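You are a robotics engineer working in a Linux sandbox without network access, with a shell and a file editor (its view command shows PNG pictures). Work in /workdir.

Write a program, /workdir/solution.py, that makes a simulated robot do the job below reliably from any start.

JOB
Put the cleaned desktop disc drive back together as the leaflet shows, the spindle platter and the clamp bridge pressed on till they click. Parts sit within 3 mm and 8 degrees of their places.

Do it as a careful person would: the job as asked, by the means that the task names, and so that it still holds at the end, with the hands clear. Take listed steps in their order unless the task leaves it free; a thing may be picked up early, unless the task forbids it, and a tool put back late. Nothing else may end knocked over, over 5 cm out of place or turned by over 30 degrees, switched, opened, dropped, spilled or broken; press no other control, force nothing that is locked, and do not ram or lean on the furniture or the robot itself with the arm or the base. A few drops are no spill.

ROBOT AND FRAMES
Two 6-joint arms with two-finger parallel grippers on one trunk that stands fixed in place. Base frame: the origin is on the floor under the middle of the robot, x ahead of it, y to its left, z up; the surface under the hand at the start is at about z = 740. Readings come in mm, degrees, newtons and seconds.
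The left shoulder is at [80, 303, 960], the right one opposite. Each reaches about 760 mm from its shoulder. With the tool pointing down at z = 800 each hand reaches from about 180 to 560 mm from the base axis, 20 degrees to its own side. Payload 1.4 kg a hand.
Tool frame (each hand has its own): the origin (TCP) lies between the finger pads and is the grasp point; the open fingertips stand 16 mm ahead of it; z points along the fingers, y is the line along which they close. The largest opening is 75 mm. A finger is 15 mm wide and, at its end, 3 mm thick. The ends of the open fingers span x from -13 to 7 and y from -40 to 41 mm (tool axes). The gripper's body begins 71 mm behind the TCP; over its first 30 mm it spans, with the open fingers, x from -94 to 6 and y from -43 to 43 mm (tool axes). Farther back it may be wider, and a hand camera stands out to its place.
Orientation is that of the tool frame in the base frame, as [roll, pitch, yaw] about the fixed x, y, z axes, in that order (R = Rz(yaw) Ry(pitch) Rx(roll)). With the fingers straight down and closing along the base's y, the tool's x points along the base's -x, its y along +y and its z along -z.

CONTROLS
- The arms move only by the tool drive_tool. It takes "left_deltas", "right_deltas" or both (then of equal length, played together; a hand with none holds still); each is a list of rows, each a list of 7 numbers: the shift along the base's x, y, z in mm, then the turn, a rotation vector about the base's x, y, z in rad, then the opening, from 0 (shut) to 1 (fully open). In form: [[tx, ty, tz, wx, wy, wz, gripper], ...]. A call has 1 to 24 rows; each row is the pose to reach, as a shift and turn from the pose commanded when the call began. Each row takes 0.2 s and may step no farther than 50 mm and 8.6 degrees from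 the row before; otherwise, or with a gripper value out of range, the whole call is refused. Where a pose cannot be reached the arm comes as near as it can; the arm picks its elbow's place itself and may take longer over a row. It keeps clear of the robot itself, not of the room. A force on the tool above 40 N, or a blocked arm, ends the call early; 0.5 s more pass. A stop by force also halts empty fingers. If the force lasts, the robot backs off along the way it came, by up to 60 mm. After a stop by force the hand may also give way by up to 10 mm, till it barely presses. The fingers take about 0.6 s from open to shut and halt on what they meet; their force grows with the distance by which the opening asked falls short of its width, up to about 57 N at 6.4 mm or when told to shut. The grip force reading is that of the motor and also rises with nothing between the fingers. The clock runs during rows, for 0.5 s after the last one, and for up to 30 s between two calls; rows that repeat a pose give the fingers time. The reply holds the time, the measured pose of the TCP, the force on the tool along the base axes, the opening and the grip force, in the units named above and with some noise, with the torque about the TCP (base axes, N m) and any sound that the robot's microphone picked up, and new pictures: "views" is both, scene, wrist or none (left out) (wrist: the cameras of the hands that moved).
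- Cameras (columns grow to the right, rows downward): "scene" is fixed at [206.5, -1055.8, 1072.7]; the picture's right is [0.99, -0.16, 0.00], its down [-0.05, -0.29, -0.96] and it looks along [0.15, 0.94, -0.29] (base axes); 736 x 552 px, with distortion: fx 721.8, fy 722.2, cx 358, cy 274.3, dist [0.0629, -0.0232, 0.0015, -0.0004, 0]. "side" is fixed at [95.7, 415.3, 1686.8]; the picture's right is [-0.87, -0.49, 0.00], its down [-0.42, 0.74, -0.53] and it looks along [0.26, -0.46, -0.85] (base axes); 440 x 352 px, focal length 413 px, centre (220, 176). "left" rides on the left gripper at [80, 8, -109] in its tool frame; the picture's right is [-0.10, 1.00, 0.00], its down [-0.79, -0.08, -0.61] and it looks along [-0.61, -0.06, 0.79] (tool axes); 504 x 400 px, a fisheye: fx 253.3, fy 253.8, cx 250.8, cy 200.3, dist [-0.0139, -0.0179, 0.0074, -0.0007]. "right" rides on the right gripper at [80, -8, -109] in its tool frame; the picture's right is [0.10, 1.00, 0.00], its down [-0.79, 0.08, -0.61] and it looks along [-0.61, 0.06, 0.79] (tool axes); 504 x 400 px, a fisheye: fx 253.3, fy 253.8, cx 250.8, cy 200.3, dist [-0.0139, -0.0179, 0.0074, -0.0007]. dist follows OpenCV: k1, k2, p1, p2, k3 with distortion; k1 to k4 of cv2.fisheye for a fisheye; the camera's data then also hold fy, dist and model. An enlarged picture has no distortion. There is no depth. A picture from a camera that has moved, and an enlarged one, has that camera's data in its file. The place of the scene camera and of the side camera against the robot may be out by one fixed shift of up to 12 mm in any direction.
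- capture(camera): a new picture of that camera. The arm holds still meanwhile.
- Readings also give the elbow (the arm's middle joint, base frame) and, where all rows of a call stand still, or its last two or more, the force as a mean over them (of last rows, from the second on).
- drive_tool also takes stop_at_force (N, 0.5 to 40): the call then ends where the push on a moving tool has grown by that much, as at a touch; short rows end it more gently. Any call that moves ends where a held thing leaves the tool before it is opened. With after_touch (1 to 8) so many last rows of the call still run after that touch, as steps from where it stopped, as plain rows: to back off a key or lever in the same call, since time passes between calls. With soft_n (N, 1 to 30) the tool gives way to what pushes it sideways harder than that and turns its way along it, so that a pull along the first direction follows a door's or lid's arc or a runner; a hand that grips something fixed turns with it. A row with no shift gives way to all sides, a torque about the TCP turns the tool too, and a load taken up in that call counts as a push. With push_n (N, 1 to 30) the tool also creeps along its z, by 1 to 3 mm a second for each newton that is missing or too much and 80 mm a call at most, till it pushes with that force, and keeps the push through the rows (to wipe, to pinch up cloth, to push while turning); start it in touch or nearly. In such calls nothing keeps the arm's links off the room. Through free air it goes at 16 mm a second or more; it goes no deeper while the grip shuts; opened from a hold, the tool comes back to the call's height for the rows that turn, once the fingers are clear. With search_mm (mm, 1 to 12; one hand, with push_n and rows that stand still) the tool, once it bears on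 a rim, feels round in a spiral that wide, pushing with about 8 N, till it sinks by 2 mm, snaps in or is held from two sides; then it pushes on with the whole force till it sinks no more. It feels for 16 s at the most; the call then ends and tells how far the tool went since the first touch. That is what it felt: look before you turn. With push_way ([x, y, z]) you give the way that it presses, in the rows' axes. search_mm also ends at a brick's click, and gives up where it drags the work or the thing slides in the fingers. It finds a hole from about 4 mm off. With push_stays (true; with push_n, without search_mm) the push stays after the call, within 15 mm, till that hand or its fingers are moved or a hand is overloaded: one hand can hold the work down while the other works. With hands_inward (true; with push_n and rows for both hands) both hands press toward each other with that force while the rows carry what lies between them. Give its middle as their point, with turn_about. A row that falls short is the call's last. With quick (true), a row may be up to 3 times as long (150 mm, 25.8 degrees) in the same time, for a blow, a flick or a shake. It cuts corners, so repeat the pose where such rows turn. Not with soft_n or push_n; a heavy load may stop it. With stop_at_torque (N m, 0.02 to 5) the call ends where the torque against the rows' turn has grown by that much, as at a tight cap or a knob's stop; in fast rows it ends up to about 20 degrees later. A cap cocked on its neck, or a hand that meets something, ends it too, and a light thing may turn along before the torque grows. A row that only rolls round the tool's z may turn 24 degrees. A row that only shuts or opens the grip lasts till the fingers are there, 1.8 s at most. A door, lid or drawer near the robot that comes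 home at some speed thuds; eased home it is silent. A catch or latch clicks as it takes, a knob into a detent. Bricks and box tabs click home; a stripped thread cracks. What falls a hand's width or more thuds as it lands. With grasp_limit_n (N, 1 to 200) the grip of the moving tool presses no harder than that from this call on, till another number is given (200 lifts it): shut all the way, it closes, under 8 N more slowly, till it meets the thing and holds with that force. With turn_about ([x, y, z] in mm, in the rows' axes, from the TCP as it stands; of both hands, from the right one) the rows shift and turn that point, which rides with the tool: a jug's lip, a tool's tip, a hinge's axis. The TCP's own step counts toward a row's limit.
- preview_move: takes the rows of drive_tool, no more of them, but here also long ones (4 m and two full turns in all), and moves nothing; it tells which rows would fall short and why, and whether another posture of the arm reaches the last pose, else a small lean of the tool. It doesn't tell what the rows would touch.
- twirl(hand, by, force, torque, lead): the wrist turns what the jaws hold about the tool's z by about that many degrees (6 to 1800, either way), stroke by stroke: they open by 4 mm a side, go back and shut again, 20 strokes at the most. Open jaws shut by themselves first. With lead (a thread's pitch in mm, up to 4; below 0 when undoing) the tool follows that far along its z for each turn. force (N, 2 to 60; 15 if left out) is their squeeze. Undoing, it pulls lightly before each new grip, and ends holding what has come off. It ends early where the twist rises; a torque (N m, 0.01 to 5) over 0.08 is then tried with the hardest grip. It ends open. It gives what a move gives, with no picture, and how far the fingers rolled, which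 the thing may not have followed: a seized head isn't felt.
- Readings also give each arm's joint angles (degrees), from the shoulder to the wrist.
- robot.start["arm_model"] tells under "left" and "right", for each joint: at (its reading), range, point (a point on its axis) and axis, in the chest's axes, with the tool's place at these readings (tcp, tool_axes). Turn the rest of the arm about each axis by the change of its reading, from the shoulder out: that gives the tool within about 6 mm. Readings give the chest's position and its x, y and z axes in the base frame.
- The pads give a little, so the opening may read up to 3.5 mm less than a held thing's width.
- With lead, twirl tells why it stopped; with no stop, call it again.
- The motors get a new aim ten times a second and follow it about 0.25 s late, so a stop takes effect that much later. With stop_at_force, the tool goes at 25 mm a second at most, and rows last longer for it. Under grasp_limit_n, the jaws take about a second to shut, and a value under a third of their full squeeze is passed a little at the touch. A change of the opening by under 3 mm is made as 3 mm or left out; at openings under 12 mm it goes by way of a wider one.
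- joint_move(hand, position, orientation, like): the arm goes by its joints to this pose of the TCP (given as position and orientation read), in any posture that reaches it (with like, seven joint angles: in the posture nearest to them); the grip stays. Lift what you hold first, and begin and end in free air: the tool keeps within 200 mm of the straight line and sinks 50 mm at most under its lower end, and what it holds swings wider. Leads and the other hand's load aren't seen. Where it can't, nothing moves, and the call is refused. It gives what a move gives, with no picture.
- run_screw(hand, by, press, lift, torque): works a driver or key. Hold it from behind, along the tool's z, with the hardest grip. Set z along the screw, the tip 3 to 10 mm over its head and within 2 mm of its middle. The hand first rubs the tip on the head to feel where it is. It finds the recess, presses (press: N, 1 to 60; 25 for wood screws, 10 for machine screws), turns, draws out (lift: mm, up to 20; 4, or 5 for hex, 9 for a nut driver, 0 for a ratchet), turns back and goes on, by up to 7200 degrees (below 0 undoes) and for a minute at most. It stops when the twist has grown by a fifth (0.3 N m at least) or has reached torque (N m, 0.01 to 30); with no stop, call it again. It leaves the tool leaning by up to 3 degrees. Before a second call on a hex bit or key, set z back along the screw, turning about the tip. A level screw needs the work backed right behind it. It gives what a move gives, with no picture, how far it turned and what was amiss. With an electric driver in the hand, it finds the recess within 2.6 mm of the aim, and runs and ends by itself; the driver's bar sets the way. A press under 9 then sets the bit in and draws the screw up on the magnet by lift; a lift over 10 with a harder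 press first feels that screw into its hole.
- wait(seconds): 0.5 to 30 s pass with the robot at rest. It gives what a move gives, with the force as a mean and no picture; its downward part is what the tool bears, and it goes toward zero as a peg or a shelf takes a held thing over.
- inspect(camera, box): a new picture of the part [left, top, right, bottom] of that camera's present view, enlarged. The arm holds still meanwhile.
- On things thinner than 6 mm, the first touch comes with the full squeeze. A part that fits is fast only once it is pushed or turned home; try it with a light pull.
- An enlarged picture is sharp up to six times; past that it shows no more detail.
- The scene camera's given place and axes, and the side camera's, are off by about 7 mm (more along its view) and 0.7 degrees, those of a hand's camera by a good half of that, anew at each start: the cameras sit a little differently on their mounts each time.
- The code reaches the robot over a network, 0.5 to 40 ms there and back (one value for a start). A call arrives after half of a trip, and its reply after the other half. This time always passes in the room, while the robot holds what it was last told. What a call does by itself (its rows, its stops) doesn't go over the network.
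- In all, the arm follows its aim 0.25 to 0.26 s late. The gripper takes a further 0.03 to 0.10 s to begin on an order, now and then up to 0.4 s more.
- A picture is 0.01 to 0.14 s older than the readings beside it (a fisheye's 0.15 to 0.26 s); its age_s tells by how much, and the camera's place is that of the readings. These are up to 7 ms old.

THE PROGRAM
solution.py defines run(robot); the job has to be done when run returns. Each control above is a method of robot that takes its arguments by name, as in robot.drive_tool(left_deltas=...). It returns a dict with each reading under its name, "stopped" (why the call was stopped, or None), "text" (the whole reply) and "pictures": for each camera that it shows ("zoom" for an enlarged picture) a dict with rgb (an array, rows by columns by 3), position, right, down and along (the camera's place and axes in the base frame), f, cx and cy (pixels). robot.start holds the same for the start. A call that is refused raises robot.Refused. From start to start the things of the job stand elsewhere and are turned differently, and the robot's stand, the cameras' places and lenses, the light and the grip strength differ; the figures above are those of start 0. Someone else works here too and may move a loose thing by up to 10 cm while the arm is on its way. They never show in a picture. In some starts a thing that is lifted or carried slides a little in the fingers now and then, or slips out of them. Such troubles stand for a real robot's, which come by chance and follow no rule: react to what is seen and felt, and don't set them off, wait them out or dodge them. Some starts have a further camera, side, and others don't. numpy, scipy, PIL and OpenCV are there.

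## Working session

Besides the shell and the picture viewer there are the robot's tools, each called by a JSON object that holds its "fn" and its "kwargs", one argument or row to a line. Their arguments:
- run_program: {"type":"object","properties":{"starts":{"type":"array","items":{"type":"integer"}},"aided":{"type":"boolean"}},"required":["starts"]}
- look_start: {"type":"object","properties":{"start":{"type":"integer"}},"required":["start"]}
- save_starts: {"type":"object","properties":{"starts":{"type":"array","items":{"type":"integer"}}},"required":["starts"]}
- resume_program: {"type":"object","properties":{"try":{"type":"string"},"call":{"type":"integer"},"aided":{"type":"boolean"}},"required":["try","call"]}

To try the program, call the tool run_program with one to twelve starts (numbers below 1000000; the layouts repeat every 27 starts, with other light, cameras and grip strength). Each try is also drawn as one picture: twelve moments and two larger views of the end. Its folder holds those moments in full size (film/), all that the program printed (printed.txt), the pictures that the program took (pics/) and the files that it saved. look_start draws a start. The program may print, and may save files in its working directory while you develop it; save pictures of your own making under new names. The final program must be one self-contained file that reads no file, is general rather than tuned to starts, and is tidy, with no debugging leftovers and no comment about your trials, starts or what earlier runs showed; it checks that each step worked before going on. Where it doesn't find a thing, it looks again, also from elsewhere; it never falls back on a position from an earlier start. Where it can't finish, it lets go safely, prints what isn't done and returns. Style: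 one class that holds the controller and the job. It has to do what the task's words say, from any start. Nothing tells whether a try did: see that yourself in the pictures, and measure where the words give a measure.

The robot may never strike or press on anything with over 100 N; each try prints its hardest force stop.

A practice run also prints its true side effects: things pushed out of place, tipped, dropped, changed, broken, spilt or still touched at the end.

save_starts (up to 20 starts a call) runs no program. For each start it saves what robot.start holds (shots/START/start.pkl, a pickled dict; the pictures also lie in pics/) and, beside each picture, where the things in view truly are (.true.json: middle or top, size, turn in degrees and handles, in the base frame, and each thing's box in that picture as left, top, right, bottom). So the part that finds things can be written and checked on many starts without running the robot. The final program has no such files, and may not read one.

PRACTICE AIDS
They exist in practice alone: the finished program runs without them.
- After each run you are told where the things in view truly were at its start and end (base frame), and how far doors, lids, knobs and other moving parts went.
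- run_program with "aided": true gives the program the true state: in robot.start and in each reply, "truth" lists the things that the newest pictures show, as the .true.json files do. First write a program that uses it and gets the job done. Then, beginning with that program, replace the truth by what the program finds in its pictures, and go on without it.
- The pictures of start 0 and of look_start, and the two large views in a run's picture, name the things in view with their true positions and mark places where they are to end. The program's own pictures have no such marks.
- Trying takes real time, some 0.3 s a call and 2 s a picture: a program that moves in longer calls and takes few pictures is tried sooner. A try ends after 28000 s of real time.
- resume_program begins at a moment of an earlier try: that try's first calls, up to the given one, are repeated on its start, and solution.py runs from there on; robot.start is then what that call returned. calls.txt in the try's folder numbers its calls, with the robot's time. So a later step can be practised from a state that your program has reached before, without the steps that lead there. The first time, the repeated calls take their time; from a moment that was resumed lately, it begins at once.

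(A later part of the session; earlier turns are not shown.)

```bash
cd /workdir; cat src/a_geom.py src/b_parts.py
```

```text
import contextlib
import functools
import itertools
from types import SimpleNamespace as Record

import cv2
import numpy as np
from scipy import ndimage
from scipy.linalg import block_diag
from scipy.spatial.transform import Rotation


# ---------------------------------------------------------------- rigid poses

def rotation(vector):
    return cv2.Rodrigues(np.asarray(vector, float))[0]


def rotation_vector(matrix):
    if np.trace(matrix) > 2.999:
        skew = matrix - matrix.T
        return np.array([skew[2, 1], skew[0, 2], skew[1, 0]]) / 2
    return Rotation.from_matrix(matrix).as_rotvec()


def pose(position=(0, 0, 0), axes=None, yaw=0.0):
    """4x4 pose from a position and either its axes or a yaw in degrees."""
    matrix = np.eye(4)
    matrix[:3, :3] = rotation([0, 0, np.radians(yaw)]) if axes is None else axes
    matrix[:3, 3] = position
    return matrix


def inverse(matrix):
    return pose(-matrix[:3, :3].T @ matrix[:3, 3], matrix[:3, :3].T)


def apply(matrix, points):
    return np.asarray(points, float) @ matrix[:3, :3].T + matrix[:3, 3]


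def nudged(matrix, step):
    """The pose shifted and turned by a 6-vector given in its own axes."""
    return matrix @ pose(step[:3], rotation(step[3:]))


def step_between(first, second):
    relative = inverse(first) @ second
    return np.r_[relative[:3, 3], rotation_vector(relative[:3, :3])]


def shifted(matrix, shift):
    return pose(matrix[:3, 3] + shift, matrix[:3, :3])


def yaw_of(matrix):
    return np.degrees(np.arctan2(matrix[1, 0], matrix[0, 0]))


def tilt_of(matrix):
    return np.degrees(np.arccos(np.clip(matrix[2, 2], -1, 1)))


def unit(vectors):
    return vectors / (np.linalg.norm(vectors, axis=-1, keepdims=True) + 1e-12)


def spread(shift, turn):
    """Pose covariance from standard deviations in mm and degrees."""
    return np.diag(np.r_[np.ones(3) * shift, np.ones(3) * np.radians(turn)] ** 2)


# ---------------------------------------------------------------- solid models

BLOCK_EDGES = np.array([(0, 1), (1, 2), (2, 3), (3, 0), (4, 5), (5, 6), (6, 7), (7, 4),
                        (0, 4), (1, 5), (2, 6), (3, 7)])
BLOCK_FACES = np.array([(0, 3, 2), (4, 5, 6), (0, 1, 5), (1, 2, 6), (2, 3, 7), (3, 0, 4)])


def block(x, y, z, colour, top_x=None, top_y=None, frame=np.eye(4), edges=True):
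    """A box, tapered where its top face has a span of its own."""
    def face(xs, ys, height):
        (x0, x1), (y0, y1) = sorted(xs), sorted(ys)
        return [(x0, y0, height), (x1, y0, height), (x1, y1, height), (x0, y1, height)]
    corners = face(x, y, z[0]) + face(top_x or x, top_y or y, z[1])
    return Record(corners=apply(frame, corners), colour=colour, edges=edges)


def cone(centre, z, radius, colour, top=None, edges=True):
    """An upright cylinder, or a cone where its top has a radius of its own."""
    shape = (*centre, *z, radius, radius if top is None else top)
    return Record(shape=shape, colour=colour, edges=edges)


def disc(centre, z, radius, colour):
    """A painted circle or the mouth of a hole."""
    return cone(centre, (z - 0.02, z + 0.02), radius, colour)


def model(*solids, grain=0.0, window=None):
    """Solids made ready for ray casting.

    grain: the pitch of any teeth on their edges; window: the corners of a cut through the round ones.
    """
    blocks = [s for s in solids if hasattr(s, 'corners')]
    cones = [s for s in solids if hasattr(s, 'shape')]
    corners = np.array([s.corners for s in blocks]).reshape(-1, 8, 3)
    a, b, c = (corners[:, BLOCK_FACES[:, i]] for i in range(3))
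    normals = unit(np.cross(b - a, c - b))
    shapes = np.array([s.shape for s in cones], float).reshape(-1, 6)
    points = [corners.reshape(-1, 3)]
    for x, y, z0, z1, r0, r1 in shapes:
        points.append([(x + r * np.cos(t), y + r * np.sin(t), z)
                       for z, r in ((z0, r0), (z1, r1)) for t in np.arange(12) * np.pi / 6])
    points = np.vstack(points)
    low, high = points.min(0), points.max(0)
    return Record(
        normals=normals, offsets=(normals * a).sum(-1), shapes=shapes, points=points, grain=grain, window=window,
        stretch=np.eye(3), shrink=np.eye(3), vagueness=0.04 + 0.04 * grain,
        colours=np.array([s.colour for s in blocks + cones], float),
        segments=corners[[s.edges for s in blocks]][:, BLOCK_EDGES].reshape(-1, 2, 3),
        outlined=shapes[[s.edges for s in cones]], low=low, high=high, centre=(low + high) / 2,
        radius=np.linalg.norm(points - (low + high) / 2, axis=1).max())


def cast_on_model(body, origin, rays):
    """Distance, solid and surface normal where unit rays first meet a model."""
    origin, rays = body.shrink @ origin, rays @ body.shrink.T
    index, distances = np.arange(len(rays)), []
    with np.errstate(divide='ignore', invalid='ignore'):
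        if len(body.normals):
            slope = (body.normals.reshape(-1, 3) @ rays.T).reshape(-1, 6, len(rays))
            reach = (body.offsets - body.normals @ origin)[:, :, None] / slope
            entry = np.where(slope < 0, reach, -np.inf)
            enter, leave = entry.max(1), np.where(slope >= 0, reach, np.inf).min(1)
            distances.append(np.where((enter < leave) & (enter > 0), enter, np.inf))
        if len(body.shapes):
            x, y, z0, z1, r0, r1 = body.shapes.T[:, :, None]
            taper = (r1 - r0) / (z1 - z0)
            ox, oy, radius = origin[0] - x, origin[1] - y, r0 + taper * (origin[2] - z0)
            a = rays[:, 0] ** 2 + rays[:, 1] ** 2 - (taper * rays[:, 2]) ** 2
            b = ox * rays[:, 0] + oy * rays[:, 1] - radius * taper * rays[:, 2]
            c = ox ** 2 + oy ** 2 - radius ** 2
            ta, tb = (z0 - origin[2]) / rays[:, 2], (z1 - origin[2]) / rays[:, 2]
            near, far = np.minimum(ta, tb), np.maximum(ta, tb)
            on_cap = (a * near + 2 * b) * near + c <= 0
            side = (-b - np.sqrt(b * b - a * c)) / a
            hit = np.where(on_cap, near, np.where((side > near) & (side < far), side, np.inf))
            if body.window:
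                spots = origin[:2] + hit[..., None] * rays[:, :2]
                hit[((spots > body.window[0]) & (spots < body.window[1])).all(2)] = np.inf
            distances.append(np.where(hit > 0, hit, np.inf))
    distances = np.vstack(distances)
    solid = distances.argmin(0)
    distance = distances[solid, index]
    normals = np.zeros((len(rays), 3))
    on_block = (solid < len(body.normals)) & np.isfinite(distance)
    if on_block.any():
        k = solid[on_block]
        normals[on_block] = body.normals[k, entry[k, :, index[on_block]].argmax(1)]
    on_cone = (solid >= len(body.normals)) & np.isfinite(distance)
    if on_cone.any():
        k = solid[on_cone] - len(body.normals)
        outward = unit((origin + rays[on_cone] * distance[on_cone, None])[:, :2] - body.shapes[k, :2])
        normals[on_cone] = np.where(on_cap[k, index[on_cone], None],
                                    -np.sign(rays[on_cone, 2:]) * [0, 0, 1],
                                    unit(np.c_[outward, -taper[k, 0]]))
    return distance, solid, normals


def cast(scene, rays):
    """Distance, log colour and owner seen along rays; scene = [(model, pose in the camera)]."""
    distance = np.full(len(rays), np.inf)
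    colour = np.tile(np.array(TABLE_BLUE, float), (len(rays), 1))
    owner = np.full(len(rays), -1)
    for number, (body, place) in enumerate(scene):
        centre = apply(place, body.centre)
        near = np.flatnonzero(centre @ centre - (rays @ centre) ** 2 < (body.radius + 1) ** 2)
        if len(near):
            found, solid, normals = cast_on_model(body, inverse(place)[:3, 3], rays[near] @ place[:3, :3])
            front = found < distance[near]
            shade = 0.6 + 0.4 * np.abs(normals[front, 2:])
            distance[near[front]] = found[front]
            colour[near[front]] = body.colours[solid[front]] * shade
            owner[near[front]] = number
    return distance, np.log(colour + DARK_LEVEL), owner


def outline(body, eye, spacing):
    """Points and tangents on every edge and silhouette line of a model seen from eye."""
    eye, segments, points, tangents = body.shrink @ eye, [body.segments], [], []
    for x, y, z0, z1, r0, r1 in body.outlined:
        for z, r in ((z1, r1), (z0, r0))[:1 + (z1 - z0 > 0.1)]:
            count = int(max(2 * np.pi * r / spacing, 4 * r ** 0.5))
            angle = (np.arange(count) + 0.5) * 2 * np.pi / max(count, 1)
            points.append(np.c_[x + r * np.cos(angle), y + r * np.sin(angle), np.full(count, z)])
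            tangents.append(np.c_[-np.sin(angle), np.cos(angle), np.zeros(count)])
        ratio = (r0 + (r1 - r0) / (z1 - z0) * (eye[2] - z0)) / (np.hypot(eye[0] - x, eye[1] - y) + 1e-9)
        if z1 - z0 > 0.5 and abs(ratio) < 1:
            for angle in np.arctan2(eye[1] - y, eye[0] - x) + np.arccos(ratio) * np.array([-1, 1]):
                segments.append([[(x + r * np.cos(angle), y + r * np.sin(angle), z)
                                  for z, r in ((z0, r0), (z1, r1))]])
    segments = np.vstack(segments)
    run = segments[:, 1] - segments[:, 0]
    counts = np.floor(np.linalg.norm(run, axis=1) / spacing + 0.63).astype(int)
    which = np.repeat(np.arange(len(run)), counts)
    along = (np.arange(len(which)) - np.repeat(np.cumsum(counts) - counts, counts) + 0.5) / counts[which]
    points.append(segments[which, 0] + run[which] * along[:, None])
    tangents.append(unit(run[which]))
    return np.vstack(points) @ body.stretch.T, np.vstack(tangents) @ body.stretch.T


# ---------------------------------------------------------------- the drive's parts
# Lengths are in mm. Each model stands on its origin; the chassis has its gears towards -y.

TABLE_Z = 740.0
TABLE_BLUE, PINK = (85, 120, 150), (165, 100, 112)
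BLACK, DARK, HOLE = (42, 42, 43), (56, 56, 57), (40, 52, 64)
GREY, STEEL, WHITE, BEIGE = (105, 110, 114), (150, 153, 156), (200, 204, 195), (172, 172, 152)
RED, ORANGE, YELLOW, GOLD = (175, 50, 48), (195, 105, 35), (195, 165, 40), (175, 140, 60)
GREEN, BLUE, LENS = (45, 105, 62), (35, 75, 150), (70, 150, 205)

POSTS = [(x, y) for y in (62, -22) for x in (-38, 38)]
GEARS = {'yellow gear': (24, 14, YELLOW), 'red gear': (-2, 10, RED), 'white gear': (-32, 18, WHITE)}
GEAR_ROW, SPINDLE_ROW = -58.1, -8


def dim(colour, share):
    return tuple(share * np.array(colour))


def pin(centre, foot, shoulder, tip, radius, colour):
    return [cone(centre, (foot, shoulder), radius, colour),
            cone(centre, (shoulder, tip), radius, colour, top=0.3 * radius)]


def chassis_model():
    solids = [block((-73, 73), (-85, 85), (0.6, 3), STEEL),
              block((-58.2, 58.2), (-85, -82.2), (3, 25.6), BLACK),
              block((-73, 73), (82, 85), (3, 30.7), BLACK),
              block((-73, 73), (82, 85), (30.7, 33.6), BLACK, top_y=(84.8, 85))]
    for side in (-1, 1):
        solids.append(block((side * 58.2, side * 73), (-85, 82), (3, 26.4), BLACK))
        for span, top in (((-76.1, -62.1), 33.7), ((-28.1, 12), 36.6), ((60, 76), 33.7)):
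            solids += [block((side * 65.1, side * 73), span, (26.4, top - 3.5), BLACK),
                       block((side * 65.1, side * 73), span, (top - 3.5, top), BLACK,
                             top_x=(side * 66.8, side * 73))]
        solids += pin((side * 69.5, SPINDLE_ROW), 36.6, 40.6, 43.8, 1.7, STEEL)
        solids.append(block((side * 12, side * 24), (-8, 46), (3, 3.3), DARK))
        solids += pin((side * 20, 40), 3.3, 7.6, 11.4, 1.7, BLACK)
    for post in POSTS:
        solids += [cone(post, (3, 3.6), 5.45, BLACK)] + pin(post, 3.6, 16.4, 21.3, 2.5, BLACK)
    for x, radius, colour in GEARS.values():
        centre = (x, GEAR_ROW)
        solids += [disc(centre, 3.02, 0.91 * radius, colour), cone(centre, (3, 3.6), 4.9, BLACK)]
        solids += pin(centre, 3.6, 17.7, 21.8, 2.0, GREY)
    return model(*solids)


def board_model():
    solids = [block((-26.8, 26.8), (-29.8, 29.8), (0, 1.6), GREEN), block((-13, 13), (-8, 6), (1.6, 8), WHITE),
              block((-9, 9), (14.1, 24.9), (1.6, 3), BLACK), block((-8, 8), (-26, -12), (1.6, 3), BLACK)]
    for x in (-20, 20):
        solids += [disc((x, 20), 1.8, 4.5, WHITE), disc((x, 20), 1.83, 2.3, HOLE)]
    return model(*solids)


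def damper_model():
    return model(cone((0, 0), (0.2, 3.1), 6.5, BLUE), cone((0, 0), (3.1, 5.9), 5.5, BLUE, edges=False),
                 cone((0, 0), (5.9, 8.7), 6.5, BLUE), disc((0, 0), 9, 2.93, dim(BLUE, 0.3)))


def gear_model(radius, colour):
    teeth = np.add(dim(colour, 0.5), dim(TABLE_BLUE, 0.4))
    return model(cone((0, 0), (0, 5), radius + 1.55, teeth), disc((0, 0), 5, radius + 0.1, colour),
                 cone((0, 0), (5, 14.7), 6.5, colour), disc((0, 0), 15, 2.35, dim(colour, 0.25)), grain=3.3)


def deck_model():
    solids = [block((-47.8, 47.8), (-50.8, 50.8), (0.6, 1.2), STEEL),
              cone((0, -27), (1.2, 8.75), 13, dim(STEEL, 0.75)), *pin((0, -27), 8.75, 14.3, 16.2, 1.5, STEEL),
              block((-14, 14), (-4, 40), (1.2, 1.4), DARK),
              block((-22, 22), (-7.9, -5), (1.2, 6.55), BLACK), block((-22, 22), (41.1, 44), (1.2, 6.55), BLACK)]
    solids += [disc((x, y - 19), 1.2, 3.26, HOLE) for x, y in POSTS]
    solids += [block((x - 1.4, x + 1.4), (-5, 41.1), (3, 5.6), STEEL, edges=False) for x in (-17, 17)]
    return model(*solids)


def platter_model():
    return model(cone((0, 0), (0, 7), 14, dim(BLACK, 0.8), edges=False), disc((0, 0), 0.1, 14, dim(BLACK, 0.8)),
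                 disc((0, 0), 7.2, 13.64, dim(GREY, 0.8)), disc((0, 0), 7.25, 10.45, BLACK),
                 cone((0, 0), (8.4, 11), 7.33, GOLD, top=5))


def pickup_model():
    return model(block((-22, 22), (-11, 11), (3.6, 8.6), GREY),
                 block((-13.5, 13.5), (-10.9, 10.9), (0, 3.6), GREY, top_x=(-15, 15), edges=False),
                 block((-7.05, 7.05), (-7.05, 7.05), (8.6, 9.55), BLACK), disc((0, 0), 9.7, 2.83, LENS),
                 block((11.1, 21.7), (-9.1, 9.1), (8.6, 9.1), ORANGE))


def loader_model():
    plate, (left, right), (front, rear) = (7.4, 13), (-25.8, 25.8), (-29.35, 68.05)
    rings = [disc((0, -3.5), 13 + 0.03 * layer, radius, dim(BEIGE, shade))
             for layer, (radius, shade) in enumerate([(61.4, 0.7), (60.5, 0.93), (41.1, 0.75), (40.5, 0.93)])]
    return model(block((-63.85, 63.85), (-84.35, -81.05), (0.8, 18.9), BEIGE),
                 block((left, right), (-81.05, front), plate, BEIGE), block((left, right), (rear, 85), plate, BEIGE),
                 block((-64, left), (-81.05, 85), plate, BEIGE), block((right, 64), (-81.05, 85), plate, BEIGE),
                 *rings, window=((left, front), (right, rear)))


def bridge_model():
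    solids = [block((-73, 73), (-20, 20), (1.2, 1.5), STEEL), disc((0, 0), 1.5, 13.95, dim(PINK, 0.8))]
    for side in (-1, 1):
        solids += [block((-61.9, 61.9), (side * 18.55, side * 20), (1.5, 7.25), STEEL),
                   disc((side * 69.45, 0), 1.5, 2.4, HOLE)]
    return model(*solids)


def clamp_model():
    return model(cone((0, 0), (0, 3.6), 11, GREY, top=13, edges=False), cone((0, 0), (3.6, 11.1), 16.5, ORANGE),
                 cone((0, 0), (11.1, 12.1), 16.5, ORANGE, top=15.7), disc((0, 0), 12.1, 6, dim(STEEL, 0.85)))


def gripper_model(opening):
    """The fingers and their carriage in the tool's frame."""
    solids = [block((-94, 6.5), (-43, 43), (-101, -56), DARK, edges=False)]
    sections = [(16, -5.7, 2.9), (-10, -24.4, 7.4), (-30, -38.8, 15.4), (-56, -94, 22)]
    for side, ((z1, x1, t1), (z0, x0, t0)) in itertools.product((-1, 1), zip(sections, sections[1:])):
        inner = side * opening / 2
        solids.append(block((x0, 6.5), (inner, inner + side * t0), (z0, z1), DARK,
                            top_x=(x1, 6.5), top_y=(inner, inner + side * t1), edges=z0 > -50))
    return model(*solids)


def grip(point, across, width, cost=0.0):
    """Where the fingertips reach down to, the yaw of their closing line and the width they meet."""
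    return Record(point=np.array(point, float), across=across, width=width, cost=cost)


def kind(name, body, grips, seats, entry=0, turns=(0,), squeeze=200, rest=0, slant=0.3, base='chassis',
         clicks=False, match=0.7, lead=(0, 0, 0), proud=2.5):
    """A kind of part.

    seats: its places on the base part; entry: the height over a seat at which it is still free;
    turns: the yaws at which it looks the same, None if round; rest: the height of its pad, if any;
    slant: how far from level it may lie; squeeze: the force in N that it is gripped with, at most;
    match: the least share of its edges that a picture must show; lead: its offset on the way in;
    proud: how high over its seat it may stay until it is let go.
    """
    return Record(name=name, body=body, grips=grips, seats=[pose(seat) for seat in seats], entry=entry,
                  turns=turns, squeeze=squeeze, soft=squeeze < 20, rest=rest, slant=slant, base=base,
                  clicks=clicks, match=match, lead=np.array(lead, float), proud=proud,
                  lie=spread((0, 0, 5 if rest else 0.3), (slant, slant, 0)))


def drive_parts():
    """The chassis and then the kinds of part in the leaflet's order."""
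    walls = [grip((x, y, 11), 0, 14.8, cost=abs(y) / 60) for x in (-65.6, 65.6) for y in (-42, 0, 36)]
    walls += [grip((0, y, 11), 90, 3, cost=1.0) for y in (-83.6, 83.5)]
    motor = [grip((0, -27, 2.4), across, 26, cost=0.3 * bool(across)) for across in (0, 25, -25, 50, -50)]
    frame = [grip((x, 18, 2.4), 90, 52, cost=0.5 + abs(x) / 50) for x in (0, -14, 14)]
    strips = [grip((x, y, 8.6), 0, 38.2, cost=0.4) for x in (-44.9, 44.9) for y in (-15, 36)]
    gears = [kind(name, gear_model(radius, colour), [grip((0, 0, 6.8), 0, 13)], [(x, GEAR_ROW, 3.6)],
                  entry=18.2, turns=None, squeeze=25, match=0.5, proud=7) for name, (x, radius, colour) in GEARS.items()]
    return [
        kind('chassis', chassis_model(), walls, []),
        kind('board', board_model(), [grip((0, -1, 2.8), 0, 26), grip((0, -1, 3.6), 90, 14, cost=0.3)],
             [(0, 20, 3.3)], entry=8.1, rest=9, slant=1.5),
        kind('damper', damper_model(), [grip((0, 0, 2.5), 0, 13)], [(x, y, 3.6) for x, y in POSTS],
             entry=17.7, turns=None, squeeze=12, match=0.55, proud=7),
        *gears,
        kind('deck', deck_model(), motor + frame + [grip((0, -6.5, 2.4), 0, 44, cost=0.8)],
             [(0, 19, 12.6)], entry=8.7, rest=4, slant=5),
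        kind('platter', platter_model(), [grip((0, 0, 2.2), 0, 28)], [(0, -27, 9.5)],
             entry=6.7, turns=None, base='deck', clicks=True, match=0.65),
        kind('pickup', pickup_model(), [grip((0, 0, 2.5), 90, 22), grip((0, 0, 4.4), 0, 44, cost=0.5)],
             [(0, 18.2, 2.1)], entry=4, base='deck'),
        kind('loader', loader_model(), [grip((0, -56.85, 8.6), 90, 55), grip((0, 76.5, 8.6), 90, 17, cost=0.6), *strips],
             [(0, -4.3, 19.3)], entry=10.5, rest=7, slant=1.5, lead=(0, -1.5, 0)),
        kind('bridge', bridge_model(), [grip((x, 0, 1.5), 90, 40, cost=abs(x) / 25) for x in (0, -25, 25)],
             [(0, SPINDLE_ROW, 36.6)], entry=7.2, turns=(0, 180), rest=9, slant=1.5, clicks=True),
        kind('clamp', clamp_model(), [grip((0, 0, 5.5), 0, 33)], [(0, 0, -2.1)],
             entry=6, turns=None, base='bridge', proud=3.5),
    ]
```

```bash
cd /workdir; cat src/c_fit.py src/d_arm.py
```

```text
# ---------------------------------------------------------------- fitting models to pictures

DARK_LEVEL = 12
COLOUR_METRIC = 2.5 * np.eye(3) - 2.0 / 3


def view_of(picture):
    """An enlarged picture, which has no distortion, made ready for fitting."""
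    image = picture['rgb'].astype(np.float32)
    return Record(image=image, smooth=cv2.GaussianBlur(image, (0, 0), 0.7), f=picture['f'],
                  centre=np.array([picture['cx'], picture['cy']]) - 0.5,
                  size=np.array(image.shape[1::-1]), slopes={})


def project(view, points):
    return view.f * points[..., :2] / np.maximum(points[..., 2:], 1) + view.centre


def rays_through(view, pixels):
    return unit(np.c_[(pixels - view.centre) / view.f, np.ones(len(pixels))])


def pixel_normals(view, place, points, tangents):
    pixels = project(view, apply(place, points))
    along = unit(project(view, apply(place, points + 0.1 * tangents)) - pixels)
    return pixels, np.c_[-along[:, 1], along[:, 0]]


def expected_edges(view, body, place, others, blur=1.0, gap=7.0, margin=0):
    """The edges of a model that should show, with the colour step across each."""
    scale = np.linalg.norm(apply(place, body.centre)) / view.f
    points, tangents = outline(body, inverse(place)[:3, 3], gap * scale)
    pixels, normals = pixel_normals(view, place, points, tangents)
    seen = apply(place, points)
    index = np.flatnonzero(np.all((pixels > 3 - margin) & (pixels < view.size - 4 + margin), 1) & (seen[:, 2] > 20))
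    pixels, normals, depth = pixels[index], normals[index], np.linalg.norm(seen[index], axis=1)
    sides = np.vstack([pixels + blur * normals, pixels - blur * normals, pixels])
    distance, colour, owner = cast([(body, place)] + others, rays_through(view, sides))
    distance, owner, colour = distance.reshape(3, -1) - depth, owner.reshape(3, -1), colour.reshape(3, -1, 3)
    step = colour[0] - colour[1]
    slack = (0.25 + 3.5 * blur * depth / view.f) * np.where(owner[:2] == 0, 6, 2)
    shown = (distance[2] > -0.15) & (distance[:2] > -slack).all(0)
    contrast = np.linalg.norm(step @ COLOUR_METRIC, axis=1)
    keep = np.flatnonzero(shown & (contrast > 0.03))
    return Record(index=index[keep], points=points[index[keep]], tangents=tangents[index[keep]],
                  pixels=pixels[keep], normals=normals[keep], step=step[keep],
                  weight=np.clip(contrast[keep] / 0.5, 0.2, 1), spacing=gap * scale, grain=body.grain / scale)


def slopes_at(view, level):
    """Slopes of the log colour in a picture shrunk level times, padded with zeros."""
    if level not in view.slopes:
        small = cv2.resize(view.image, None, fx=1 / level, fy=1 / level, interpolation=cv2.INTER_AREA)
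        small = np.log(cv2.GaussianBlur(small, (0, 0), 0.9) + DARK_LEVEL) @ COLOUR_METRIC.astype(np.float32)
        dy, dx = np.gradient(small, axis=(0, 1))
        view.slopes[level] = np.pad(np.concatenate([dx, dy], 2), ((1, 1), (1, 1), (0, 0)))
    return view.slopes[level]


def best_shift(view, edges, pixels, reach, level):
    """Score and shift at which edges expected at these pixels agree best with the picture."""
    slopes = slopes_at(view, level)
    wanted = unit(edges.step @ COLOUR_METRIC)
    wanted = np.c_[wanted * edges.normals[:, :1], wanted * edges.normals[:, 1:]].astype(np.float32)
    steps = np.arange(-int(reach / level) - 1, int(reach / level) + 2)
    cells = np.rint((pixels + 0.5) / level + 0.5).astype(int)
    columns = np.clip(cells[:, 0, None] + steps, 0, slopes.shape[1] - 1)
    rows = np.clip(cells[:, 1, None] + steps, 0, slopes.shape[0] - 1)
    patches = slopes.reshape(-1, 6).take(rows[:, :, None] * slopes.shape[1] + columns[:, None, :], axis=0)
    agree = (patches.reshape(len(cells), -1, 6) @ wanted[:, :, None])[..., 0]
    score = edges.weight @ np.clip(agree / 0.1, -0.5, 1) / (edges.weight.sum() + 3)
    row, column = divmod(int(score.argmax()), len(steps))
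    return score.max(), level * np.array([steps[column], steps[row]], float)


def edge_candidates(view, edges, pixels, normals, reach):
    """Offsets and merits of the edges that the picture shows along each normal."""
    offsets = np.arange(-reach - 2.0, reach + 2.1, 0.5)
    along = np.c_[normals[:, 1], -normals[:, 0]]
    profile = 0
    asides = np.linspace(-1, 1, 7 if edges.grain else 3) * max(1.2, 0.43 * edges.grain)
    for aside in asides:
        grid = ((pixels + aside * along)[:, None] + offsets[:, None] * normals[:, None]).astype(np.float32)
        profile = profile + cv2.remap(view.smooth, grid, None, cv2.INTER_CUBIC, borderMode=cv2.BORDER_REPLICATE)
    profile /= len(asides)
    strength = np.linalg.norm(profile[:, 2:] - profile[:, :-2], axis=2)
    before, middle, after = strength[:, 2:-4], strength[:, 3:-3], strength[:, 4:-2]
    step = (np.log(np.maximum(profile[:, 7:-1], 0) + DARK_LEVEL)
            - np.log(np.maximum(profile[:, 1:-7], 0) + DARK_LEVEL)) @ COLOUR_METRIC
    size = np.linalg.norm(step, axis=2)
    likeness = (unit(step) * unit(edges.step @ COLOUR_METRIC)[:, None]).sum(2)
    trust = edges.weight[:, None] ** 2
    merit = size ** 2 / (size ** 2 + 0.12 ** 2) * (trust * np.clip(0.45 + 0.7 * likeness, 0, 1) + (1 - trust) * 0.8)
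    merit *= (middle >= before) & (middle > after) & (middle > 1.5)
    vertex = 0.25 * (before - after) / np.minimum(before - 2 * middle + after, -1e-6)
    return offsets[4:-4] + np.clip(vertex, -0.5, 0.5), merit


def pixel_jacobian(view, place, points, normals):
    """How far a small step of the pose moves each point along its picture normal."""
    seen = apply(place, points)
    pull = np.c_[normals, -(normals * seen[:, :2]).sum(1) / seen[:, 2]] * (view.f / seen[:, 2:])
    pull = pull @ place[:3, :3]
    return np.c_[pull, np.cross(points, pull)]


def refine(view, body, place, prior, covariance, others, reach):
    """Pull a pose onto the picture's edges; gives the pose, its information and the match."""
    stiffness = np.linalg.inv(covariance)
    for reach in [r for r in (reach, reach / 2) if r > 3.5] + [3, 2]:
        edges = expected_edges(view, body, place, others, blur=max(1.0, reach / 5))
        if len(edges.points) < 8:
            return None
        pixels, normals = edges.pixels, edges.normals
        offsets, merit = edge_candidates(view, edges, pixels, normals, reach)
        rows = np.arange(len(pixels))
        scale = view.f / np.linalg.norm(apply(place, body.centre))
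        share = edges.weight * min(1.0, 60 / edges.weight.sum())
        for width in reach * np.array([0.6, 0.45, 0.35, 0.3]):
            moved = ((project(view, apply(place, edges.points)) - pixels) * normals).sum(1)
            miss = offsets - moved[:, None]
            belief = merit * np.exp(-0.5 * (miss / width) ** 2)
            chosen = belief.argmax(1)
            miss, belief = miss[rows, chosen], belief[rows, chosen]
            weight = share * belief / (belief + 0.25) / (0.3 ** 2 + (0.07 * scale) ** 2 + (0.4 * width) ** 2)
            jacobian = pixel_jacobian(view, place, edges.points, normals)
            information = jacobian.T @ (jacobian * weight[:, None])
            pull = jacobian.T @ (weight * miss)
            step = np.linalg.solve(information + stiffness, pull + stiffness @ step_between(place, prior))
            place = nudged(place, step)
    found = merit[rows, chosen] * np.exp(-0.5 * (miss / (0.9 + 0.08 * scale)) ** 2)
    middle = edges.points.mean(0)
    sight = np.r_[middle - inverse(place)[:3, 3], 0, 0, 0]
    vague = body.vagueness + 0.25 / scale
    scatter = np.cov(edges.points.T)
    turns = vague ** 2 * np.linalg.inv((np.trace(scatter) + 0.1) * np.eye(3) - scatter) * 2 / 3
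    bias = adjoint(pose(middle)) @ (spread(0.1, 0.15) + block_diag(np.zeros((3, 3)), turns)) @ adjoint(pose(middle)).T
    bias += np.outer(sight, sight) * vague ** 2 / np.trace(scatter)
    return Record(place=place, bias=bias, information=information, pull=pull - information @ step, edges=edges,
                  match=edges.weight @ np.minimum(found / 0.6, 1) / edges.weight.sum(),
                  support=edges.weight.sum(), miss=miss, weight=weight, normals=normals)


def rough_fits(view, body, prior, covariance, others):
    """Scored poses from a coarse search over the ways in which the prior may be wrong."""
    points = outline(body, inverse(prior)[:3, 3], body.radius / 10)[0]
    seen = apply(prior, points)
    points = points[(np.abs(project(view, seen) / view.size - 0.5) < 0.6).all(1) & (seen[:, 2] > 30)]
    if len(points) < 4:
        return []
    values, vectors = np.linalg.eigh(covariance)
    root = vectors * np.sqrt(np.maximum(values, 0))
    motion = np.stack([pixel_jacobian(view, prior, points, np.tile(axis, (len(points), 1))) @ root
                       for axis in np.eye(2)], 1)
    slide = motion.mean(0)
    _, warps, ways = np.linalg.svd((motion - slide).reshape(-1, 6) / np.sqrt(len(points)), full_matrices=False)
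    reach = 3 * np.linalg.norm(slide, 2)
    size = np.linalg.norm(project(view, apply(prior, points)).std(0))
    if reach < 4 and warps[0] < 1.5:
        return [Record(score=0, start=prior, reach=4)]
    for level in range(1, 9):
        counts = np.minimum(np.rint(0.8 * warps[:3] / level), 3).astype(int)
        if (reach < 13 * level and np.prod(2 * counts + 1) <= 9) or size < 9 * (level + 1):
            break
    reach = min(reach, 24 * level)
    edges = expected_edges(view, body, prior, others, 1.2 * level, max(5.0, size / 6), reach / 2)
    if len(edges.points) < 8:
        return []
    starts = []
    for guess in itertools.product(*(range(-n, n + 1) for n in counts)):
        guess = np.array(guess) * 2.5 * level / warps[:3]
        if guess @ guess < 9:
            place = nudged(prior, root @ (guess @ ways[:3]))
            pixels = project(view, apply(place, edges.points))
            middle = (pixels - edges.pixels).mean(0)
            score, shift = best_shift(view, edges, pixels - middle, reach, level)
            start = shifted(place, np.r_[shift - middle, 0] * apply(place, edges.points)[:, 2].mean() / view.f)
            starts.append(Record(score=score - 0.004 * guess @ guess, start=start,
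                                 reach=np.clip(2.5 * level + 1, 4, 14)))
    return sorted(starts, key=lambda start: -start.score)[:2]


def fit(view, body, prior, covariance, others=()):
    """Find a model near a prior pose in the camera's frame; after a poor match, search again more finely."""
    def fits_from(place, share):
        starts = rough_fits(view, body, place, share * covariance, others)
        fits = [refine(view, body, start.start, prior, covariance, others, start.reach)
                for start in starts if start.score >= starts[0].score - 0.07]
        return [each for each in fits if each]

    others = list(others)
    best = max(fits_from(prior, 1), key=lambda each: each.match, default=None)
    if best and 0.3 < best.match < 0.72:
        best = max([best, *fits_from(prior, 0.1), *fits_from(best.place, 0.1)], key=lambda each: each.match)
    return best


# ---------------------------------------------------------------- arms

JOINTS = [0, 1, 3, 4, 5, 6]
# An arm's unknown errors: joint zeros, joint gains, sag, its base, play at the tool, the camera's mount.
ZEROS, GAINS, SAG, BASE, PLAY, MOUNT = (slice(a, b) for a, b in zip((0, 6, 12, 15, 21, 27), (6, 12, 15, 21, 27, 33)))
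ARM_DOUBTS = np.r_[np.radians([0.8, 1.0, 1.0, 3.5, 2.5, 4.5]), np.radians([0.9] * 6), np.radians([0.5] * 3),
                   [5, 4, 4], np.radians([0.2] * 3), [1.5] * 3, np.radians([0.35] * 3), [4.5] * 3, np.radians([0.5] * 3)]
MIDDLE_POSTURE = np.radians([0, 40, 75, 55, 90, 0])
# Friction keeps a motor short of its aim by a share of the move, up to a limit; a link trails its motor by the slack.
LAG_SHARE, LAG_LIMIT = np.array([0.6, 0.83, 0.35, 0.2, 0.85, 0.8]), np.radians([0.2, 0.49, 0.2, 0.13, 0.22, 0.2])
STIFFNESS = np.array([75e3, 75e3, 68e3, 10e3, 10e3, 10e3])
SLACK = np.radians([0.147, 0, 0, 0, 0.045, 0])
# The camera and the ends of the gripper's rail must stay ahead of the robot's stand or above it.
BULGES, STAND_FRONT, STAND_TOP = np.array([(80, 0, -109, 1), (-20, 45, -85, 1), (-20, -45, -85, 1)]), 198, 864


def turns_about(axis, angles):
    """A stack of poses that turn about the x, y or z axis (0, 1, 2)."""
    poses = np.tile(np.eye(4), (*np.shape(angles), 1, 1))
    i, j = (axis + 1) % 3, (axis + 2) % 3
    poses[..., i, i] = poses[..., j, j] = np.cos(angles)
    poses[..., j, i], poses[..., i, j] = np.sin(angles), -np.sin(angles)
    return poses


def links_of(description, chest):
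    """Link lengths and joint limits from the robot's description of an arm."""
    base, shoulder, elbow, wrist, swing, roll = np.array(description['point'])[JOINTS] + chest
    at, axis = np.radians(description['at'])[JOINTS], np.array(description['axis'][5])
    centre = swing + axis * ((roll - swing) @ axis)
    forearm = wrist - elbow
    return Record(base=np.r_[base[:2], shoulder[2]], shoulder=np.linalg.norm((shoulder - base)[:2]),
                  upper=np.linalg.norm(elbow - shoulder), fore=np.linalg.norm(forearm),
                  bend=at[1] + at[2] - np.arccos(unit(forearm)[2]), wrist=np.linalg.norm(centre - wrist),
                  hand=np.array(description['tool_axes']) @ (description['tcp'] + chest - centre),
                  limits=np.radians(description['range'])[JOINTS])


def link_spans(links, joints):
    """The outward and upward spans of the upper arm, the forearm and the wrist."""
    slopes = np.cumsum(joints[..., 1:4], -1) - [0, links.bend, 0]
    lengths = [links.upper, links.fore, links.wrist]
    return np.sin(slopes) * lengths, np.cos(slopes) * lengths


def forward(links, joints):
    """Tool poses for joint angles, one or a stack of them."""
    out, up = link_spans(links, joints)
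    tool = (turns_about(1, joints[..., 1:4].sum(-1)) @ turns_about(0, np.pi / 2 - joints[..., 4])
            @ turns_about(2, -joints[..., 5]))
    tool[..., 0, 3], tool[..., 2, 3] = links.shoulder + out.sum(-1), up.sum(-1)
    return pose(links.base) @ turns_about(2, -joints[..., 0]) @ tool @ pose(links.hand)


def backward(links, tools):
    """Joint angles that come nearest to tool poses, and the reach in mm that is left over."""
    wrist = pose(-links.base) @ tools @ pose(-links.hand)
    swing = -np.arctan2(wrist[..., 1, 3], wrist[..., 0, 3])
    wrist = turns_about(2, swing) @ wrist
    pitch = np.arctan2(wrist[..., 0, 2], wrist[..., 2, 2]) % (2 * np.pi)
    out = wrist[..., 0, 3] - links.shoulder - links.wrist * np.sin(pitch)
    up = wrist[..., 2, 3] - links.wrist * np.cos(pitch)
    span = np.hypot(out, up)
    fold = np.arccos(np.clip((span ** 2 - links.upper ** 2 - links.fore ** 2) / (2 * links.upper * links.fore), -1, 1))
    lift = np.arctan2(out, up) - np.arctan2(links.fore * np.sin(fold), links.upper + links.fore * np.cos(fold))
    joints = np.stack([swing, lift, fold + links.bend, pitch - lift - fold - links.bend,
                       np.arccos(np.clip(-wrist[..., 1, 2], -1, 1)),
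                       -np.arctan2(wrist[..., 1, 0], wrist[..., 1, 1])], -1)
    return joints, links.upper + links.fore - span


def first_doubt(links, joints):
    """The covariance of an arm's errors: they turn the tool by degrees, yet hardly shift it where it starts."""
    mix = np.diag(ARM_DOUBTS)
    swings = forward(links, joints + np.diag(ARM_DOUBTS[ZEROS]) / 100) - forward(links, joints)
    mix[BASE][:3, ZEROS] = -100 * swings[:, :3, 3].T
    return mix @ mix.T


def joint_errors(arm, joints, errors):
    levers = np.cumsum(link_spans(arm.links, joints)[0][..., ::-1], -1)[..., ::-1] / 400
    offsets = errors[ZEROS] + errors[GAINS] * (joints - MIDDLE_POSTURE)
    offsets[..., 1:4] += errors[SAG] * levers
    return offsets


def base_error(arm, errors):
    return nudged(pose(arm.links.base), errors[BASE]) @ pose(-arm.links.base)


def tool_at(arm, joints, errors=None):
    """Where the tool truly is at these joint readings."""
    errors = arm.errors if errors is None else errors
    tool = forward(arm.links, joints + joint_errors(arm, joints, errors))
    return nudged(base_error(arm, errors) @ tool, errors[PLAY])


def joints_for(arm, tools):
    """The joint readings at which the tool truly has these poses, and the reach left over."""
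    true, spare = backward(arm.links, nudged(inverse(base_error(arm, arm.errors)) @ tools, -arm.errors[PLAY]))
    joints = true - joint_errors(arm, true, arm.errors)
    joints = true - joint_errors(arm, joints, arm.errors)
    return joints, np.minimum(spare, span_left(arm.links, joints))


def aims_along(arm, path):
    """The motor angles that take the links along a path, and the aims that take the motors there."""
    def strokes(angles, now):
        return angles - np.vstack([now, now, now, now, angles])[:len(angles)]

    motors = path + SLACK * np.tanh(strokes(path, arm.joints) / np.radians(0.04))
    moves, lag = strokes(motors, arm.motors), 0
    for _ in range(12):
        lag = LAG_LIMIT * np.tanh(LAG_SHARE * (moves + lag) / LAG_LIMIT)
    return motors, motors + lag


def follow(arm, motors):
    """Take note of new motor angles and of the slack that they take up."""
    arm.motors, arm.joints = motors, np.clip(arm.joints, motors - SLACK, motors + SLACK)


def joint_travel(first, second):
    return np.degrees(np.abs(first - second)) @ [1, 1, 1, 0.5, 0.4, 0.4]


def span_left(links, joints):
    fold = np.maximum(joints[..., 2] - links.bend, 0)
    return links.upper + links.fore - np.hypot(links.upper + links.fore * np.cos(fold), links.fore * np.sin(fold))


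def posture_cost(arm, tools):
    """How awkward these tool poses are for an arm; infinite where it cannot hold them."""
    joints, spare = joints_for(arm, tools)
    both = np.stack([joints, joints + joint_errors(arm, joints, arm.errors)])
    margin = np.degrees(np.minimum(both - arm.links.limits[:, 0], arm.links.limits[:, 1] - both)).min(0)
    margin[..., 2] = 3 * (153 - np.degrees(joints[..., 2]))
    across, bulges = -arm.side * tools[..., 1, 3], tools @ BULGES.T
    room = np.maximum(bulges[..., 0, :] - STAND_FRONT, bulges[..., 2, :] - STAND_TOP).min(-1)
    cost = ((np.maximum(0, 1 - margin / 20) ** 2).sum(-1) * 2 + np.maximum(0, 1 - spare / 35) ** 2 * 2
            + 0.15 * joints[..., 5] ** 2 + 1.0 * (joints[..., 4] - np.pi / 2) ** 2
            + np.maximum(0, across / 100) ** 2 * 0.5 + np.maximum(0, 1 - room / 15) ** 2)
    return np.where((margin.min(-1) > 4) & (spare > 3) & (across < 170) & (room > 0), cost, np.inf)


def fisheye_pixels(lens, points):
    across = np.hypot(points[:, 0], points[:, 1]) + 1e-9
    angle = np.minimum(np.arctan2(across, points[:, 2]), 1.4)
    bent = angle * np.polyval([*lens['dist'][::-1], 1], angle ** 2)
    return points[:, :2] * (bent / across)[:, None] * [lens['f'], lens['fy']] + [lens['cx'], lens['cy']]


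def fisheye_rays(lens, step):
    """The directions of a coarse grid of a wide picture's pixels."""
    rows, columns = np.mgrid[step / 2:len(lens['rgb']):step, step / 2:len(lens['rgb'][0]):step]
    x, y = (columns - lens['cx']) / lens['f'], (rows - lens['cy']) / lens['fy']
    bent = np.hypot(x, y) + 1e-9
    angle = bent / np.polyval([*lens['dist'][::-1], 1], bent ** 2)
    return np.dstack([x / bent * np.sin(angle), y / bent * np.sin(angle), np.cos(angle)])


def camera_place(picture):
    axes = np.c_[picture['right'], picture['down'], picture['along']]
    return pose(picture['position'], Rotation.from_matrix(axes).as_matrix())


def read_tool(reply, hand):
    axes = Rotation.from_euler('xyz', reply[hand + '_orientation'], degrees=True).as_matrix()
    return pose(reply[hand + '_position'], axes)


def adjoint(matrix):
    """Turns a small step given in a pose's own axes into the same step in the outer frame."""
    axes = matrix[:3, :3]
    return np.block([[axes, np.cross(matrix[:3, 3], axes.T).T], [np.zeros((3, 3)), axes]])
```

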